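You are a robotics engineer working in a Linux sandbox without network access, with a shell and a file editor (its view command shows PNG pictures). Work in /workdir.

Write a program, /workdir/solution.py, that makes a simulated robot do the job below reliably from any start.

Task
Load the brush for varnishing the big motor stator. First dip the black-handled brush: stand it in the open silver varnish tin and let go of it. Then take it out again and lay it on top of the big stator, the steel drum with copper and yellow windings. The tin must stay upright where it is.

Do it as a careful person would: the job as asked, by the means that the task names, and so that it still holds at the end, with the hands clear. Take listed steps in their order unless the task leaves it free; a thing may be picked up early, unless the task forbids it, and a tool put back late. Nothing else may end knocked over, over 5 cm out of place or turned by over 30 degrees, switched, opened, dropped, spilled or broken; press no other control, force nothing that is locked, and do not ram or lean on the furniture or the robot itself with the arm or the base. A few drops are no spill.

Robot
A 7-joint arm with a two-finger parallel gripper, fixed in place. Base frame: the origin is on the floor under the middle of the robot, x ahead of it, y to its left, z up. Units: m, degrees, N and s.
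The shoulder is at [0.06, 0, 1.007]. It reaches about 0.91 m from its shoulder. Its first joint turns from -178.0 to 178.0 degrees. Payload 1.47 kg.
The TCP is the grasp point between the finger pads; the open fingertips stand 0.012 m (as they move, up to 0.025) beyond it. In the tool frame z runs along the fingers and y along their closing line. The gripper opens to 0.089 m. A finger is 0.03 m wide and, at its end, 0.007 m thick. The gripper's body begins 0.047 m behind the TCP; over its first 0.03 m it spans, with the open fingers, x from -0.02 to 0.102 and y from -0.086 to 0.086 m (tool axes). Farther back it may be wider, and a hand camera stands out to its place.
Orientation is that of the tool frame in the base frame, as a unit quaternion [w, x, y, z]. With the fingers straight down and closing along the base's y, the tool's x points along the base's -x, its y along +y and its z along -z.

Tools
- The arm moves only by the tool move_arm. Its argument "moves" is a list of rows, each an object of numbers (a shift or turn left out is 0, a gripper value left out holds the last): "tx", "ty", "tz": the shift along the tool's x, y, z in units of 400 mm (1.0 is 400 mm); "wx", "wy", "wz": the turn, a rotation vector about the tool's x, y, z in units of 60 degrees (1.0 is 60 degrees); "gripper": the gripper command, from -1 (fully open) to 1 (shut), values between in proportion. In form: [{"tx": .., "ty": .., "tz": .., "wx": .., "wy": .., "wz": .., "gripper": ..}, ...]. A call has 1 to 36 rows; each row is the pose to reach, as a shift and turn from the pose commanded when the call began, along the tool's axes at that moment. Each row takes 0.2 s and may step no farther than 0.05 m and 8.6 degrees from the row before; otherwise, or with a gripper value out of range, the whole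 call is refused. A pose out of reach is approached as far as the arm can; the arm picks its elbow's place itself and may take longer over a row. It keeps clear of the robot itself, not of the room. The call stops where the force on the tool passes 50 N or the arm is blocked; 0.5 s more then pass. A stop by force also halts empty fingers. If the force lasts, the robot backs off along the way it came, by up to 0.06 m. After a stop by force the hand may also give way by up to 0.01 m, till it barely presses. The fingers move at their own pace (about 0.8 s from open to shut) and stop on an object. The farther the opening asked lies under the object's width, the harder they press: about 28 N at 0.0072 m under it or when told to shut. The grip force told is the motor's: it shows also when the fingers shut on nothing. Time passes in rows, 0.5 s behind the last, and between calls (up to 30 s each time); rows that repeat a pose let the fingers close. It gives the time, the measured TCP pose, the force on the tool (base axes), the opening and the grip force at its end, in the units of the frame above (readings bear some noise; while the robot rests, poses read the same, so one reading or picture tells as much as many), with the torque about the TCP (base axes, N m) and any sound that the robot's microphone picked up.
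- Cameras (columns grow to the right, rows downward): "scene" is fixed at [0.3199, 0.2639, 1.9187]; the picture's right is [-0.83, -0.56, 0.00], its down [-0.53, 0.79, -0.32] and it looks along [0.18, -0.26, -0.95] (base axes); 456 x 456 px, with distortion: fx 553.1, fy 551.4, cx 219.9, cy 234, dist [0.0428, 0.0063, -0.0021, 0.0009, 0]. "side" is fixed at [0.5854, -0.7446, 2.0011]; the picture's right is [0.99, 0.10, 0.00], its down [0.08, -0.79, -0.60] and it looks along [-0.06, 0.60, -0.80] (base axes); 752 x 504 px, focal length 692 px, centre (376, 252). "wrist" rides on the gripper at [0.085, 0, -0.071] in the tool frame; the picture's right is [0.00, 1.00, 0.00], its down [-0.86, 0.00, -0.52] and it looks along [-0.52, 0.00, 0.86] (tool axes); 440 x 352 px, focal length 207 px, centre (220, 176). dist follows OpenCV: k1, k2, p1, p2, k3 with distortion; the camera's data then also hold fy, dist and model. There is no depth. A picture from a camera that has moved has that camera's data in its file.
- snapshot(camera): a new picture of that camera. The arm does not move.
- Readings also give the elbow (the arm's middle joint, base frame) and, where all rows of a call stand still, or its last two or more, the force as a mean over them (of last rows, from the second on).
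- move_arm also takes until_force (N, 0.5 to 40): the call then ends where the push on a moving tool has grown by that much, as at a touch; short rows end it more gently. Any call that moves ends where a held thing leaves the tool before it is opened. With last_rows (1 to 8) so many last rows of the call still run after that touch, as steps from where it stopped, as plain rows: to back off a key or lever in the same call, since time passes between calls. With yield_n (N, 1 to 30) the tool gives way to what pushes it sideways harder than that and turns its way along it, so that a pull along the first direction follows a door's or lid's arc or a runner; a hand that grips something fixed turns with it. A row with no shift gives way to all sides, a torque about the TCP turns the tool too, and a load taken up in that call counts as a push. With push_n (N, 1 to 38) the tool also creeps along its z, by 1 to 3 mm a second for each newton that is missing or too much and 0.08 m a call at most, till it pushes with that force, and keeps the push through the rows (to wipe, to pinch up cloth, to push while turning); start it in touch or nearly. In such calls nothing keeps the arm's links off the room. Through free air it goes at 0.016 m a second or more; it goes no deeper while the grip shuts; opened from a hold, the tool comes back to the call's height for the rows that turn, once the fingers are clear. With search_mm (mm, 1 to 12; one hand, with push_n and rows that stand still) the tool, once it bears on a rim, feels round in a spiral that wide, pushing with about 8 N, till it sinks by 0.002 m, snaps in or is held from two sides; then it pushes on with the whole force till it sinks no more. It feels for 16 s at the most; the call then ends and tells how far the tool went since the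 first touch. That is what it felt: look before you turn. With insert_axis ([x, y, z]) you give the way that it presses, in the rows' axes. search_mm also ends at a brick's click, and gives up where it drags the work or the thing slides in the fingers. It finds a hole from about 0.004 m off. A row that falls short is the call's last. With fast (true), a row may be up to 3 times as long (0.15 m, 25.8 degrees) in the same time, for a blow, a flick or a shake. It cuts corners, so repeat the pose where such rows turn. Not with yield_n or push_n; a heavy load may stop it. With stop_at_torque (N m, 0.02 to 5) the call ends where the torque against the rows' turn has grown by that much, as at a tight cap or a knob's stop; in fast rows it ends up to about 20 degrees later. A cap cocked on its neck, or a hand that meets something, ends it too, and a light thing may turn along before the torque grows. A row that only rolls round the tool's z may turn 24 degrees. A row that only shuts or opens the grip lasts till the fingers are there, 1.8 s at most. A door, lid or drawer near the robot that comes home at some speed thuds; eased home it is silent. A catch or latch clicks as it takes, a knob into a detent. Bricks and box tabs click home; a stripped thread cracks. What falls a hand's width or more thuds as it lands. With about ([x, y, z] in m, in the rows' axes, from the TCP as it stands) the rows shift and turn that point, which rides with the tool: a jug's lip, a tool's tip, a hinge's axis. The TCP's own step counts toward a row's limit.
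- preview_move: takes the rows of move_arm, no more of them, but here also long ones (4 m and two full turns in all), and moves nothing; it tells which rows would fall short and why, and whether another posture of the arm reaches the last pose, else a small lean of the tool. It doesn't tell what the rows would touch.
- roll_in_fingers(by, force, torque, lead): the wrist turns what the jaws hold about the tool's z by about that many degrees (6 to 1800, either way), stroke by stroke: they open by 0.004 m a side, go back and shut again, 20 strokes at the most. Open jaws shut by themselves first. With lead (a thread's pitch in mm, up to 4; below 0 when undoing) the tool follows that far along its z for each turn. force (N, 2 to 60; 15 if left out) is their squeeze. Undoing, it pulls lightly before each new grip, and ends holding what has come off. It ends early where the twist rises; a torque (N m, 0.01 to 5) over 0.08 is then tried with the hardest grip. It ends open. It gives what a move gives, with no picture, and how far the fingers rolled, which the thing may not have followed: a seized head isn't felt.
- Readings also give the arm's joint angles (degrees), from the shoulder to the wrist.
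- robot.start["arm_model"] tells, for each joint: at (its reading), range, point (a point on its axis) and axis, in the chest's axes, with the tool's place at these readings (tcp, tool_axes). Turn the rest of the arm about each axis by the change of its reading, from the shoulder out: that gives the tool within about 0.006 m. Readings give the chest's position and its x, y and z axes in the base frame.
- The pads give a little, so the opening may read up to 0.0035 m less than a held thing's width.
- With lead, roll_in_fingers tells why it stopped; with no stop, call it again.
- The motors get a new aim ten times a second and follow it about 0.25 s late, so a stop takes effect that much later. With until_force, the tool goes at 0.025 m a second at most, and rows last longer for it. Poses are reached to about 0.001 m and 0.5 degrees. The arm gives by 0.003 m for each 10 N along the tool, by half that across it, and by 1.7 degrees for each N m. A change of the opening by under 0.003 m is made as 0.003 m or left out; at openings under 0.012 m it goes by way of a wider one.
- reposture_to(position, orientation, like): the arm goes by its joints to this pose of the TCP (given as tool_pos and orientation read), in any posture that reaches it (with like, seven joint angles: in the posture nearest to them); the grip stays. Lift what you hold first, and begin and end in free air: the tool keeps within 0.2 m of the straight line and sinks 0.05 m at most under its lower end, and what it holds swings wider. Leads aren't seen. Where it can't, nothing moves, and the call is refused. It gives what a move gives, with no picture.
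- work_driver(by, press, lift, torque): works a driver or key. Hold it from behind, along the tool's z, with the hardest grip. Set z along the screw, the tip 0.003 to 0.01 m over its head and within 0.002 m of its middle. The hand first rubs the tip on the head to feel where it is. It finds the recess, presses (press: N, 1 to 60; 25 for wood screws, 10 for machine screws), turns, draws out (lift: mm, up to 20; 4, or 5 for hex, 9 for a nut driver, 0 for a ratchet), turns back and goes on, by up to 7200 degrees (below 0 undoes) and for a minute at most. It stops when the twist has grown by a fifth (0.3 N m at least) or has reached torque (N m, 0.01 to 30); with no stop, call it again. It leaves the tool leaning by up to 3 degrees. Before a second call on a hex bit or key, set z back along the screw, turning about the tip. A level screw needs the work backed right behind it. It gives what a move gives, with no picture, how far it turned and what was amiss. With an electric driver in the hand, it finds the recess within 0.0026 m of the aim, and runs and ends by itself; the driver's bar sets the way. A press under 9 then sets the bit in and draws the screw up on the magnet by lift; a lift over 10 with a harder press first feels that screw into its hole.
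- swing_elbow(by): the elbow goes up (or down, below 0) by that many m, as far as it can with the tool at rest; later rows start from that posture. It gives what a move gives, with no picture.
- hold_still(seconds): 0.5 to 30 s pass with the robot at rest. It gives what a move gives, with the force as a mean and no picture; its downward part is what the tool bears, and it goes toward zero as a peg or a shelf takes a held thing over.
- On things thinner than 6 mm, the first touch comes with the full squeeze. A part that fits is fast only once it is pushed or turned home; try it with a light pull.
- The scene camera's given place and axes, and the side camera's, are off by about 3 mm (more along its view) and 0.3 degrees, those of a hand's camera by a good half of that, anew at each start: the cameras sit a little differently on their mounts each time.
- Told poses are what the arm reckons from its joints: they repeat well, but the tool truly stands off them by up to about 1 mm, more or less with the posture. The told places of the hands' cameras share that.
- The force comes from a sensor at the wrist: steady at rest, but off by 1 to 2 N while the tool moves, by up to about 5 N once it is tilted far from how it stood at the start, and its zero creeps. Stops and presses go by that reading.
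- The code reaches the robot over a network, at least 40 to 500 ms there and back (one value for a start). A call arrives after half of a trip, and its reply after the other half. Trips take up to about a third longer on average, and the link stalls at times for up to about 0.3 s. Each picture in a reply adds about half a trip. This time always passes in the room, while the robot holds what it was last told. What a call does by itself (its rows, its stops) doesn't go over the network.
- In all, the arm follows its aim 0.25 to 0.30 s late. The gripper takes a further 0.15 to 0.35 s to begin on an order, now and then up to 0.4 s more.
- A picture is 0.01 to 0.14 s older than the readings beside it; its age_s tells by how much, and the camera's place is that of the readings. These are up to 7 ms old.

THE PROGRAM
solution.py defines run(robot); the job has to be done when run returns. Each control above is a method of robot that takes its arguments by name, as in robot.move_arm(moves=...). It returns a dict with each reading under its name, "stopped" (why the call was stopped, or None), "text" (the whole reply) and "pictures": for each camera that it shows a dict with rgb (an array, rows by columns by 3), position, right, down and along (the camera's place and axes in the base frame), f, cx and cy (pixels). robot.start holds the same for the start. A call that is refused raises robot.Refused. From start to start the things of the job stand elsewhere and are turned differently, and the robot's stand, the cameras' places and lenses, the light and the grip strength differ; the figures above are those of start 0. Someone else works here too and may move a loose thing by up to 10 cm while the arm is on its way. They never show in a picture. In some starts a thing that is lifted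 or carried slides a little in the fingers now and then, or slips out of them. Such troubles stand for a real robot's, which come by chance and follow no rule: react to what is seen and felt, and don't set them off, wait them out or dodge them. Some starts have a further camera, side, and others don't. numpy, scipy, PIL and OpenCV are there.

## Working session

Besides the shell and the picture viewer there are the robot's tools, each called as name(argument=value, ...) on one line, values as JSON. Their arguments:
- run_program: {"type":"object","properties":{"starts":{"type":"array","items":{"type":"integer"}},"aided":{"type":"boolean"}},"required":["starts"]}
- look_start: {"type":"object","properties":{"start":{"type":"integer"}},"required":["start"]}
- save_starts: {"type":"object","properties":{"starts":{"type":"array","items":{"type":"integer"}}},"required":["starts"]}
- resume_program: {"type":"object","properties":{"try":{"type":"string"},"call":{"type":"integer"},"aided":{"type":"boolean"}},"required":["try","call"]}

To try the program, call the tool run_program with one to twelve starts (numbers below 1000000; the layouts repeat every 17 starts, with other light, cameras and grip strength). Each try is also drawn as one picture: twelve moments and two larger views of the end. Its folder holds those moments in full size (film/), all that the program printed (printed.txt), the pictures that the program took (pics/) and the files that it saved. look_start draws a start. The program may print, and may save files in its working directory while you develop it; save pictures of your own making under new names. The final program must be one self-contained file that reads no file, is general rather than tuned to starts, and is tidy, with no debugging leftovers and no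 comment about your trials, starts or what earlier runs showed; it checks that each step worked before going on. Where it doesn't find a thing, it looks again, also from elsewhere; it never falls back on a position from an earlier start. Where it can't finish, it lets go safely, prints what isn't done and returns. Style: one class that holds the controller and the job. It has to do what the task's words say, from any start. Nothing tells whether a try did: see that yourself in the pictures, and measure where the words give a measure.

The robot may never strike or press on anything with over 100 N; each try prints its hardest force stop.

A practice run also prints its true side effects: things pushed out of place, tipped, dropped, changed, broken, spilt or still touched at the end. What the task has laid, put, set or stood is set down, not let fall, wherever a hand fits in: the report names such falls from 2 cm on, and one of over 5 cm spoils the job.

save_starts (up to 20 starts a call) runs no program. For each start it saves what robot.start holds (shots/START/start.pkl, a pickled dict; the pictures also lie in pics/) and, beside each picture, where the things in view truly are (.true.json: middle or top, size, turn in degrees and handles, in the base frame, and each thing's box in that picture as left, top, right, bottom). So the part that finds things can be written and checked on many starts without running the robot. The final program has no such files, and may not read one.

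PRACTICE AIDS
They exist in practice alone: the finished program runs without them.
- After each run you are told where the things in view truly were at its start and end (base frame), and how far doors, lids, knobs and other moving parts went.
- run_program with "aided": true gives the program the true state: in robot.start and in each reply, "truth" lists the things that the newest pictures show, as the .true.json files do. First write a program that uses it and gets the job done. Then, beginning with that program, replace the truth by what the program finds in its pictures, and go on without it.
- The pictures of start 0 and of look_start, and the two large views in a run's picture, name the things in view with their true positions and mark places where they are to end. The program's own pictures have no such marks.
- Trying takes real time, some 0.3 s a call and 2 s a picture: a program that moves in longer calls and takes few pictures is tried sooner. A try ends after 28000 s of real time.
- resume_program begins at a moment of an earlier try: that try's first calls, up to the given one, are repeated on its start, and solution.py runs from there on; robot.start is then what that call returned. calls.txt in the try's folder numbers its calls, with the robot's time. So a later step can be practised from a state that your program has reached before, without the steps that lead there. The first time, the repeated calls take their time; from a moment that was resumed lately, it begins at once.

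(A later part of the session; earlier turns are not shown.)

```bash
    handle, end, seam, head = brush_cues(view, middle, heading(angle), heading(angle + np.pi / 2), gap, step)
    sides = np.nan_to_num(contrast(*handle) * grey(handle[0]))
    outline = 0.4 * (sides.min(1) + sides.mean(1)).mean(1) + 0.2 * np.nan_to_num(differs(*end)).mean(1)
    return outline * (0.1 + 0.45 * np.nan_to_num(brass_begins(*seam)).mean(1)
                      + 0.45 * np.nan_to_num(pale_head(*head)).mean((1, 2)))


def find_lying(view, centre, radius, contrast=darker):
    """Likely places of the brush lying at the height of centre, the best first: (score, middle, axis)."""
    height, spots = centre[2], grid(centre, radius, 0.003)
    channels = sample(view, spots)
    light = np.nan_to_num(channels[..., 0])
    ridge = cv2.morphologyEx(light, cv2.MORPH_BLACKHAT, np.ones((9, 9), np.uint8))
    rank = ridge if contrast is darker else grey(channels)
    keep = (light > 0) & (rank > 0.25) & (np.indices(light.shape).sum(0) % 2 == 0)
    spots = spots[keep][np.argsort(-rank[keep])[:4000]]
    if not len(spots):
        return []

    def score(gap, step):
        return lambda places: lying_score(view, places, height, gap, step, contrast)

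    tried = [np.c_[spots[:, :2], np.full(len(spots), angle)] for angle in np.radians(np.arange(0, 360, 6))]
    tried, values = np.concatenate(tried), np.concatenate([score(0.004, 0.014)(places) for places in tried])
    found = []
    for _ in range(5):
        place = tried[values.argmax()]
        values[(apart(tried, place) < 0.03) & (np.cos(tried[:, 2] - place[2]) > 0.9)] = -1
        fine = max(0.0012, 1.3 * pixel_size(view, at_height(place, height)))
        place, _ = climb(score(0.003, 0.006), place, [0.003, 0.003, 0.03], 3, span=3)
        place, _ = climb(score(fine, 0.003), place, [0.001, 0.001, 0.01], 4)
        found.append((score(max(0.003, fine), 0.004)(place[None])[0], at_height(place, height), heading(place[2])))
    return sorted(found, key=lambda candidate: -candidate[0])


def standing_pose(tin, places):
    """Middle, axis and cross direction of a brush that stands on the tin's floor.

    A place is x and y of the axis at the mouth and at the floor, from the tin's middle, and the roll.
    """
    mouth = tin + places[:, :2] @ [X, Y]
    tip = tin + places[:, 2:4] @ [X, Y] - (TIN_HEIGHT - TIN_FLOOR - 0.003) * UP
    axis = unit(tip - mouth)
    level = heading(places[:, 4])
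    return tip - TIP * axis, axis, unit(level - axis * (level * axis).sum(-1, keepdims=True))


def find_standing(views, tin):
    """The brush standing in the tin, from pictures taken from different sides: (score, middle, axis, across)."""
    def score(gap):
        def of(places):
            total = 0.0
            for view in views:
                handle, end = brush_cues(view, *standing_pose(tin, places), gap, 0.004, upto=-0.022)[:2]
                sides = np.nan_to_num(darker(*handle) * grey(handle[0]))
                total += 0.35 * (sides.min(1) + sides.mean(1)).mean(1) + 0.3 * np.nan_to_num(darker(*end)).mean(1)
            off_rim = np.abs(norm(places[:, :2]) - 0.025) / 0.01
            through_wall = np.maximum(norm(places[:, 2:4]) - 0.038, 0) / 0.004
            return total / len(views) - 0.05 * (off_rim ** 2 + through_wall ** 2)
        return of

    lean, foot, aside = lattice(np.radians(np.arange(0, 360, 4)), [0.036, 0.024, 0.012, 0], [-0.8, -0.4, 0, 0.4, 0.8]).T
    tried = np.c_[0.025 * heading(lean)[:, :2], -foot[:, None] * heading(lean + aside)[:, :2], lean + np.pi / 2]
    place = tried[score(0.003)(tried).argmax()]
    place, _ = climb(score(0.002), place, [0.001, 0.001, 0.004, 0.004, 0.6], 2)
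    place, _ = climb(score(0.0012), place, [0.0005, 0.0005, 0.002, 0.002, 0.2], 3)
    return (score(0.003)(place[None])[0], *(part[0] for part in standing_pose(tin, place[None])))


def held_pose(grips):
    """Middle and axis of the brush in the tool frame.

    A grip is x and z of the handle's grip station and the pitch by which the brush turns from -x toward z.
    """
    grips = np.asarray(grips)
    axis = np.sin(grips[..., 2:]) * UP - np.cos(grips[..., 2:]) * X
    return grips[..., :1] * X + grips[..., 1:2] * UP - GRIP * axis, axis


def find_held(view, point, axes, known, edgewise):
    """The grip that the hand camera shows, and by how much it fits better than the known one."""
    def score(gap):
        def of(grips):
            middle, axis = held_pose(grips)
            across = np.cross(axis, Y) if edgewise else Y
            handle, end, seam, head = brush_cues(view, point + middle @ axes.T, axis @ axes.T, across @ axes.T, gap, 0.004)
            evidence = (np.nansum(differs(*handle) * grey(handle[0]) - 0.3, (1, 2))
                        + 3 * np.nansum(differs(*end) * grey(end[0]) - 0.3, 1)
                        + 3 * np.nansum(brass_begins(*seam) - 0.2, 1) + np.nansum(pale_head(*head) - 0.3, (1, 2)))
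            return evidence - norm((grips - known) / [0.004, 0.002, 0.3])
        return of

    tried = known + lattice(np.arange(-8, 9) * 0.002, np.arange(-3, 4) * 0.002, np.radians(np.arange(-100, 101, 2)))
    grip, value = climb(score(0.0012), tried[score(0.002)(tried).argmax()], [0.001, 0.001, 0.015], 3)
    return grip, value - score(0.0012)(known[None])[0]


# ---------------------------------------------------------------- the controller and the job

class BrushJob:
    def __init__(self, robot):
        self.robot = robot
        self.read(robot.start)
        self.opening = self.reading["gripper_width"]
        self.fixed_cameras = [name for name in robot.start["pictures"] if name != "wrist"]
        self.tin = self.stator = None   # the middles of their tops
        self.grip = None                # how the brush sits in the fingers, while it is held
        self.put = None                 # where the brush has just been set down on purpose
        self.last_seen = None
        self.dipped = False

    # ---- moving

    def read(self, reply):
        w, x, y, z = reply["orientation"]
        self.reading, self.point = reply, np.array(reply["tool_pos"])
        self.axes = Rotation.from_quat([x, y, z, w]).as_matrix()

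    def send(self, poses, **options):
        """One call of the arm through the poses. Tells whether it ended at a touch that was asked for."""
        rows = []
        for point, axes in poses:
            shift, spin = self.axes.T @ (point - self.point) / 0.4, np.degrees(turn_of(self.axes.T @ axes)) / 60
            rows.append(dict(zip(("tx", "ty", "tz", "wx", "wy", "wz"), map(float, (*shift, *spin))),
                             gripper=float(np.clip(1 - 2 * self.opening / FULL_OPENING, -1, 1))))
        self.read(self.robot.move_arm(moves=rows, **options))
        if self.grip is not None:
            self.last_seen = self.brush_at(0.02)
            if self.reading["gripper_width"] < 0.006:
                self.grip = None
                raise Trouble("the brush slipped out of the fingers")
        stopped = self.reading["stopped"]
        if stopped and not ("until_force" in options and "as was asked" in stopped):
            raise Trouble(stopped)
        return bool(stopped)

    def rows_to(self, point, axes, step=0.035, start=None):
        origin, first = start or (self.point, self.axes)
        spin = turn_of(first.T @ axes)
        count = int(max(norm(point - origin) / step, np.degrees(norm(spin)) / 7)) + 1
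        return [(origin + (point - origin) * k, first @ turn(spin * k)) for k in np.arange(1, count + 1) / count]

    def move(self, point, axes=None, step=0.035):
        """A short, straight move that has to arrive."""
        axes = self.axes if axes is None else axes
        for _ in range(3):
            self.send(self.rows_to(point, axes, step)[:20])
            if norm(point - self.point) < 0.002 and norm(turn_of(self.axes.T @ axes)) < 0.02:
                return
        if norm(point - self.point) > 0.005 or norm(turn_of(self.axes.T @ axes)) > 0.06:
            raise Trouble("the arm fell short of its aim")

    def feel(self, point, axes, force):
        """Goes slowly toward the point and tells whether something was touched on the way."""
        return self.send(self.rows_to(point, axes, 0.01)[:36], until_force=force)

    def set_fingers(self, opening):
        self.opening = opening
        self.send([(self.point, self.axes)])

    def keep_elbow_up(self):
        roll = np.radians(self.reading["joint angles"][6])
        wrist = self.point + self.axes @ [-WRIST_ASIDE * np.cos(roll), WRIST_ASIDE * np.sin(roll), -WRIST_BACK]
        line = unit(wrist - SHOULDER)
        sideways = unit(np.cross(line, np.array(self.reading["elbow"]) - SHOULDER))
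        if sideways @ unit(np.cross(line, UP)) < np.cos(np.radians(22)):
            self.read(self.robot.swing_elbow(by=0.3))

    def lowest(self, axes):
        """How far the hand, or the brush in it, hangs under the tool point."""
        points = hand_points(self.reading["gripper_width"])
        if self.grip is not None:
            middle, axis = held_pose(self.grip)
            points = np.vstack([points, middle + TIP * axis])
        return -(points @ axes[2]).min()

    def route(self, point, axes):
        """Poses from here to the given one, over the tops of things and without winding up the wrist."""
        swing0, twist0 = swing_and_twist(self.axes)
        swing1, twist1 = swing_and_twist(axes)
        roll = np.radians(self.reading["joint angles"][6])
        twist0, twist1 = wrap(twist0 - bearing(self.point) + roll) - roll, wrap(twist1 - bearing(point))
        sweep = bearing(point) - bearing(self.point)
        radius0, radius1 = apart(self.point, SHOULDER), apart(point, SHOULDER)
        count = int(max(np.hypot(sweep * max(radius0, radius1), radius1 - radius0) / 0.03,
                        np.degrees(abs(twist1 - twist0 + sweep) + norm(swing1 - swing0)) / 6)) + 1
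        poses = []
        for k in np.arange(count + 1) / count:
            angle = bearing(self.point) + k * sweep
            upright = turn(swing0 + k * (swing1 - swing0)) @ attitude(angle + twist0 + k * (twist1 - twist0))
            here = at_height(SHOULDER + (radius0 + k * (radius1 - radius0)) * heading(angle),
                             self.point[2] + k * (point[2] - self.point[2]))
            for _ in range(3):
                tipped = within_reach(here, upright)
                here[2] = max(here[2], self.skyline(here) + self.lowest(tipped))
            poses.append((here, within_reach(here, upright)))
        return poses + [(point, within_reach(point, axes))]

    def skyline(self, point):
        """The height under which nothing of the hand or the brush may hang on the way."""
        if self.stator is None or self.tin is None:
            return BENCH + STATOR_HEIGHT + 0.08
        return BENCH + STATOR_HEIGHT + 0.03

    def travel(self, point, axes):
        """A move through free air, in short stretches with the elbow and the grip checked between them."""
        for _ in range(4):
            rows, start, grip = [], (self.point, self.axes), self.grip
            for pose in self.route(point, axes):
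                rows += self.rows_to(*pose, step=0.04, start=start)
                start = pose
            for first in range(0, len(rows), 9):
                if self.point[2] > BENCH + STATOR_HEIGHT:
                    self.keep_elbow_up()
                stretch_rows = rows[first:first + 9]
                self.send(self.rows_to(*stretch_rows[0], step=0.045) + stretch_rows[1:])
                if self.grip is not None and self.check_grip() and abs(self.grip[2] - grip[2]) > 0.15:
                    break
            else:
                return self.move(*start)
        raise Trouble("the brush keeps turning in the fingers")

    # ---- looking

    def look(self, camera="wrist"):
        picture = self.robot.snapshot(camera=camera)["pictures"][camera]
        if camera != "wrist":
            return prepare(picture)
        body = np.array([(x, y, -0.0465) for x in (0.0255, -0.03) for y in (-0.07, 0.07)])
        shapes = finger_shapes(self.reading["gripper_width"]) + [body]
        return prepare(picture, [self.point + shape @ self.axes.T for shape in shapes])

    def look_down_on(self, point, twist=STATOR_TWIST):
        axes = attitude(bearing(point) + twist)
        above = at_height(point, max(point[2] + 0.15, CRUISE))
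        radius = np.clip(apart(above, SHOULDER), 0.28, 0.56)
        self.travel(at_height(SHOULDER + radius * heading(bearing(above)), above[2]), axes)
        return self.look()

    def views(self, near=None):
        """Ever more pictures of the bench: the fixed cameras first, then all cameras with the arm in other places."""
        yield from map(self.look, self.fixed_cameras)
        middle = 0.0 if self.stator is None else bearing(self.stator)
        posts = [SHOULDER + 0.45 * heading(middle + angle) + 0.05 * UP for angle in np.radians([-35, 0, 35, 70, -70])]
        for post in ([] if near is None else [near]) + posts:
            yield self.look_down_on(post)
            yield from map(self.look, self.fixed_cameras)

    def search_round(self, name, score, height, least, near=None):
        for view in self.views(near):
            top, value = find_round(score, view, np.array([0.25, 0.0, BENCH + height]), 0.7, 0.005)
            if value > least:
                return top
        raise Trouble(f"the {name} is nowhere to be seen")

    def survey(self):
        if self.stator is None:
            self.stator = self.search_round("stator", stator_score, STATOR_HEIGHT, 0.4)
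        if self.tin is None:
            self.tin = self.search_round("tin", tin_score, TIN_HEIGHT, 0.28)

    def spot_tin(self, view):
        """Corrects the tin's place from a close picture; tells whether that showed it."""
        top, value = find_round(tin_score, view, self.tin, 0.13, 0.003)
        if value > 0.25:
            self.tin = top
        return value > 0.25

    def spot_stator(self, view):
        top, value = find_round(stator_score, view, self.stator, 0.13, 0.006)
        if value > 0.4:
            self.stator = top
        return value > 0.4

    def brush_at(self, station):
        middle, axis = held_pose(self.grip)
        return self.point + self.axes @ (middle + station * axis)

    def check_grip(self):
        """Looks at the brush between the fingers; tells whether it has moved in them."""
        edgewise = self.reading["gripper_width"] < 0.015
        grip, gain = find_held(self.look(), self.point, self.axes, self.grip, edgewise)
        if gain > 4:
            self.grip = grip
        return gain > 4

    def look_into_tin(self):
        """The pose of the brush if it stands in the tin, from two sides, else None."""
        views = []
        for aside in np.radians([-25, 20]):
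            angle = bearing(self.tin) + TIN_TWIST + aside
            self.travel(self.tin - 0.07 * heading(angle) + 0.13 * UP, attitude(angle, np.radians(35)))
            views.append(self.look())
            self.spot_tin(views[-1])
        value, *pose = find_standing(views, self.tin)
        return pose if value > 0.4 else None

    def spot_lying(self, view, near=None, radius=0.15):
        """The best place (score, middle, axis) for the brush on the bench, across the stator or across the tin."""
        middle = self.stator if near is None else near
        found = find_lying(view, at_height(middle, BENCH + HALF_THICK), 0.55 if near is None else radius)
        found = [place for place in found if apart(place[1], self.stator) > STATOR_DRUM]
        for top, size, contrast in ((self.stator, STATOR_DRUM, differs), (self.tin, TIN_BODY + 0.02, darker)):
            if near is None or apart(near, top) < size + radius:
                found += find_lying(view, top + HALF_THICK * UP, size, contrast)
        return max(found, key=lambda place: place[0], default=(0.0, None, None))

    # ---- the steps

    def close_on(self, middle, axis):
        """Shuts the fingers on the brush at the given pose and checks that they hold its handle."""
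        self.set_fingers(0.0)
        if not 0.008 < self.reading["gripper_width"] < 0.024:
            self.set_fingers(OPENING)
            raise Trouble("the fingers did not close on the handle")
        station, axis = self.axes.T @ (middle + GRIP * axis - self.point), self.axes.T @ axis
        self.grip = np.array([station[0], station[2], np.arctan2(axis[2], -axis[0])])
        self.put = None

    def let_go(self):
        self.grip = None
        self.set_fingers(OPENING)

    def pinch_pose(self, middle, axis):
        """The most upright tool pose that pinches the lying brush within reach and clear of stator and tin."""
        station, hand, best = middle + GRIP * axis, hand_points(OPENING), None
        for pitch, roll in lattice(np.radians(np.arange(-30, 31, 3)), np.radians(np.arange(-24, 25, 3))):
            axes = turn(axis * roll) @ attitude(azimuth(-axis), pitch)
            point = station - axes @ [-0.012 * np.sign(np.round(pitch, 3)), 0, FINGERTIP - 0.005]
            outline = point + hand @ axes.T
            gap = min(gap_to_can(outline, self.stator, STATOR_DRUM), gap_to_can(outline, self.tin, TIN_BODY))
            cramped = max(0.012 - gap, 0) if middle[2] < BENCH + 0.05 else 0
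            cost = abs(pitch) + 2 * abs(roll) + 100 * (cramped + max(stretch(point, axes) - WRIST_REACH, 0))
            if best is None or cost < best[0]:
                best = cost, point, axes
        return best[1:]

    def pick_up(self, middle, axis):
        """Picks up the lying brush, looking at it afresh at each step of the way down."""
        self.opening, rise = OPENING, 0.13
        for _ in range(7):
            point, axes = self.pinch_pose(middle, axis)
            hover = point + rise * UP
            if apart(hover, self.point) > 0.03 or norm(turn_of(self.axes.T @ axes)) > 0.6:
                self.travel(hover, axes)
            else:
                self.move(hover, within_reach(hover, axes))
            value, seen, along = self.spot_lying(self.look(), middle)
            if value < 0.3:
                raise Trouble("the brush is not where it was seen")
            settled = norm(seen - middle) < 0.006 and along @ axis > np.cos(0.06)
            middle, axis = seen, along
            self.last_seen = middle
            if settled and rise < 0.1:
                break
            rise = 0.045 if norm(seen + GRIP * along - point) < 0.04 and along @ axes[:, 0] < -0.8 else 0.13
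        else:
            raise Trouble("the brush does not stay in one place")
        point, axes = self.pinch_pose(middle, axis)
        self.move(point + 0.018 * UP, axes)
        if self.feel(point - 0.004 * UP, axes, 3):
            if self.point[2] > point[2] + 0.012:
                raise Trouble("the fingers met something beside the brush")
            self.move(self.point + 0.0015 * UP, axes)
        self.close_on(middle, axis)
        self.move(self.point + 0.03 * UP, within_reach(self.point + 0.03 * UP, axes), step=0.015)
        self.check_grip()

    def hold_pose(self, station, place, angle, slope):
        """The tool pose that has a station of the held brush at the place.

        The handle points toward the azimuth angle and rises by slope.
        """
        middle, axis = held_pose(self.grip)
        axes = attitude(angle, slope - self.grip[2])
        return place - axes @ (middle + station * axis), axes

    def stand_in_tin(self):
        """Slides the brush aslant into the tin until its bristles touch the floor, and lets go."""
        for twist in (TIN_TWIST, TIN_TWIST - 0.6, TIN_TWIST + 0.6):
            self.travel(self.tin + 0.13 * UP, attitude(bearing(self.tin) + twist))
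            if self.spot_tin(self.look()):
                break
        else:
            self.tin = self.search_round("tin", tin_score, TIN_HEIGHT, 0.28)
            raise Trouble("the tin was not where it had been seen")
        angle = bearing(self.tin) + TIN_TWIST

        def tip_at(depth):
            share = (depth + 0.02) / (TIN_HEIGHT - TIN_FLOOR + 0.02)
            place = self.tin - depth * UP - 0.026 * share * heading(angle)
            return self.hold_pose(TIP, place, angle, np.pi / 2 - TIN_LEAN)

        self.travel(*tip_at(-0.02))
        self.keep_elbow_up()
        self.move(*tip_at(-0.02))
        if self.feel(*tip_at(TIN_HEIGHT + 0.012), 2):
            self.move(self.point + 0.001 * UP)
        if self.brush_at(TIP)[2] > BENCH + 0.04:
            self.move(*tip_at(-0.02))
            raise Trouble("the brush caught on the tin")
        self.let_go()
        self.put = "tin"
        self.move(self.point - 0.06 * self.axes[:, 2])

    def take_from_tin(self, middle, axis, across):
        """Grips the handle that sticks out of the tin, and draws the brush out without touching the rim."""
        station = middle + GRIP * axis
        y = across * np.sign(across @ np.cross(-axis, UP))
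        axes = np.c_[-axis, y, np.cross(-axis, y)]
        swing, twist = swing_and_twist(axes)
        point = station - 0.016 * axes[:, 2]
        if abs(wrap(twist - bearing(self.tin) - TIN_TWIST)) > np.radians(40) or abs(y[2]) > 0.3:
            options = [np.c_[np.cross(y, axis), y, axis] for y in (across, -across)]
            axes = min(options, key=lambda a: abs(wrap(swing_and_twist(a)[1] - bearing(self.tin) + 0.6)))
            point = station - 0.012 * axis
        self.opening = OPENING
        self.travel(point - 0.06 * axes[:, 2], axes)
        self.move(point - 0.03 * axes[:, 2], axes)
        if self.feel(point, axes, 3) and norm(point - self.point) > 0.004:
            self.move(point - 0.06 * axes[:, 2], axes)
            raise Trouble("the fingers met something on their way to the handle")
        self.move(point, axes)
        self.close_on(middle, axis)
        self.move(self.point + self.tin + 0.02 * UP - self.brush_at(TIP), step=0.015)
        self.check_grip()

    def lay_on_stator(self):
        """Lowers the brush level across the bore until something bears, and lets go."""
        angle = bearing(self.stator) + STATOR_TWIST

        def over(height):
            return self.hold_pose(0.008, self.stator + (HALF_THICK + height) * UP, angle, 0.0)

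        self.travel(*over(0.05))
        self.spot_stator(self.look())
        self.move(*over(0.022))
        if self.check_grip():
            raise Trouble("the brush slid in the fingers")
        if not self.feel(*over(-0.01), 2):
            raise Trouble("the stator's top was not felt")
        self.move(self.point + 0.001 * UP)
        self.let_go()
        self.put = "stator"
        self.move(self.point + 0.04 * UP, within_reach(self.point + 0.04 * UP, self.axes))

    def lies_on_stator(self):
        for twist in (STATOR_TWIST, STATOR_TWIST + 1.2):
            view = self.look_down_on(self.stator, twist)
            if any(value > 0.3 and apart(middle, self.stator) < 0.045
                   for value, middle, _ in find_lying(view, self.stator + HALF_THICK * UP, 0.06, differs)):
                return True
        return False

    def fetch_brush(self):
        """Finds the brush, wherever it is, and takes hold of it."""
        self.opening = OPENING
        if self.last_seen is not None and apart(self.last_seen, self.tin) < 0.15:
            pose = self.look_into_tin()
            if pose is not None:
                self.dipped = self.dipped or self.put == "tin"
                return self.take_from_tin(*pose)
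        for view in self.views(self.last_seen):
            value, middle, axis = self.spot_lying(view)
            if value > 0.3:
                return self.pick_up(middle, axis)
        raise Trouble("the brush is nowhere to be seen")

    def step(self):
        """Does what is due next; tells whether the job is done."""
        self.survey()
        if self.put == "stator" and self.lies_on_stator():
            return True
        if self.grip is None:
            self.fetch_brush()
        if self.dipped and abs(self.grip[2]) < np.radians(35):
            self.lay_on_stator()
        else:
            self.stand_in_tin()
        return False

    def run(self):
        for _ in range(12):
            try:
                if self.step():
                    print("Done: the brush was stood in the tin and now lies on the stator.")
                    return
            except (Trouble, self.robot.Refused) as trouble:
                print(f"Trying again: {trouble}")
        print("Not done")


def run(robot):
    BrushJob(robot).run()
E
cat > tail.py <<'E'


# ======== development wrapper
import pickle as _pickle, traceback as _tb
np.set_printoptions(precision=4, suppress=True, linewidth=200)
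KNOWN=['stopped', 'text', 't', 'tool_pos', 'orientation', 'ft_force', 'ft_torque', 'gripper_width', 'finger_force', 'joint angles', 'elbow', "joints allow a turn about the tool's z of", 'chest position', 'chest axes', 'truth', 'pictures','mean force','taken','arm_model']
class Spy:
    def __init__(s,robot):
        s.r=robot; s.start=robot.start; s.Refused=robot.Refused; s.log=[]; s.rec=[]; s.truth={}; s.job=None; s.n=0; s.hook=None; s.see(robot.start,'start',{})
    def see(s,o,name,kw):
        for t in o.get('truth') or []:
            if 'top' in t and t['name']=='varnish tin': t['centre']=t['top'][:2]+[0.915]
            if t['name'] in('varnish brush','varnish tin','large motor stator','varnish brush bristles'): t['n']=s.n; s.truth[t['name']]=t
        stack=[f.name for f in _tb.extract_stack() if f.name in STEPS]
        if 'tool_pos' in o:
            s.o=o; w,x,y,z=o['orientation']; s.R=Rotation.from_quat([x,y,z,w]).as_matrix(); s.p=np.array(o['tool_pos'])
            b=s.truth.get('varnish brush'); line=f"{s.n} {'/'.join(stack)} {name[:5]} t {o['t']} p {s.p.round(3)} tilt {np.degrees(np.arccos(-s.R[2,2].clip(-1,1))):.0f} w {o['gripper_width']} ez {o['elbow'][2]:.2f} j7 {o['joint angles'][6]:.0f}"
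            if b and b['n']==s.n: line+=f" | brush {np.array(b['centre'])} y{b.get('yaw')} t{b.get('tilt')} rel {(s.R.T@(b['centre']-s.p)*1000).round()}"
            if s.job is not None and s.job.grip is not None: line+=f" est {(held_pose(s.job.grip)[0]*1000).round()} {np.degrees(s.job.grip[2]):.1f}"
            extra={k:o[k] for k in o if k not in KNOWN and not k.startswith('stopped in')}
            s.log.append(line+(' STOP '+o['stopped'][:130] if o['stopped'] else '')+(' '+str(extra) if extra else ''))
        s.rec.append(dict(n=s.n,name=name,stack=stack,p=s.p,R=s.R,w=s.o['gripper_width'],t=s.o['t'],truth=dict(s.truth),o={k:v for k,v in o.items() if k not in('truth','pictures','text')},
            grip=None if s.job is None else s.job.grip,tin=None if s.job is None else s.job.tin,stator=None if s.job is None else s.job.stator,
            pics={c:dict(p,rgb=cv2.imencode('.png',p['rgb'])[1]) for c,p in (o.get('pictures') or {}).items()}))
    def __getattr__(s,name):
        def call(**kw):
            if s.hook:
                o=s.hook(s,name,kw)
                if o is not None: return o
            return s.do(name,**kw)
        return call
    def do(s,name,**kw):
        o=getattr(s.r,name)(**kw); s.n+=1; s.see(o,name,kw); return o
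STEPS=('survey','fetch_brush','pick_up','stand_in_tin','take_from_tin','lay_on_stator','lies_on_stator','look_into_tin','travel','feel','check_grip','views','give_up','drag_clear','shift_clear')
def run(robot):
    spy=Spy(robot); g=globals()
    def traced(name,fmt):
        f=g[name]
        def w(*a,**k):
            r=f(*a,**k); spy.log.append(f'      {name}: {fmt(r,a)}'); return r
        g[name]=w
    traced('find_round',lambda r,a:f'{a[0].__name__} {r[0]} {r[1]:.2f}')
    traced('find_lying',lambda r,a:' ; '.join(f'{x[0]:.2f} {x[1].round(3)} {np.degrees(azimuth(x[2])):.0f}' for x in r[:2]))
    traced('find_standing',lambda r,a:'%.2f %s %s %s'%tuple(r[:4]))
    traced('find_held',lambda r,a:f'{(r[0][:2]*1000).round(1)} {np.degrees(r[0][2]):.1f} gain {r[1]:.1f}')
    def say(*a): spy.log.append('PRINT '+' '.join(map(str,a)))
    g['print']=say
    try:
        job=spy.job=BrushJob(spy)
        if 'setup' in g: g['setup'](spy,job)
        job.run()
    finally:
        open('log.txt','w').write('\n'.join(spy.log)+'\n'); _pickle.dump(spy.rec,open('rec.pkl','wb'))
E
cat core.py tail.py > ../solution.py
cat > t_terms.py <<'E'
from core import *; from kin import load,truth
import sys
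T=[];F=[]
for i in range(int(sys.argv[1]),57,2):
    t=truth(i); b=t['varnish brush']; v=prepare(load(i)['pictures']['scene']); st=np.array(t['large motor stator']['centre'])
    r=find_lying(v,at_height(st,0.856),0.55)
    T.append(max([x[0] for x in r if norm(x[1]-b['centre'])<0.015]+[0])); F.append(max([x[0] for x in r if norm(x[1]-b['centre'])>0.05]+[0]))
    r=find_lying(v,at_height(st,1.04),0.095,differs); F.append(-r[0][0])
F=np.array(F); print(np.sort(T).round(2)[:8],np.sort(F).round(2)[-6:],'stator false',np.sort(F).round(2)[:6])
E
python3 t_terms.py 0 & python3 t_terms.py 1; wait
```

```text
[0.32 0.35 0.37 0.37 0.38 0.39 0.4  0.4 ] [0.16 0.17 0.17 0.18 0.19 0.2 ] stator false [-0.23 -0.23 -0.23 -0.21 -0.21 -0.2 ]
[0.33 0.34 0.35 0.36 0.38 0.4  0.41 0.41] [0.16 0.17 0.18 0.18 0.21 0.21] stator false [-0.23 -0.22 -0.22 -0.22 -0.22 -0.22]
```

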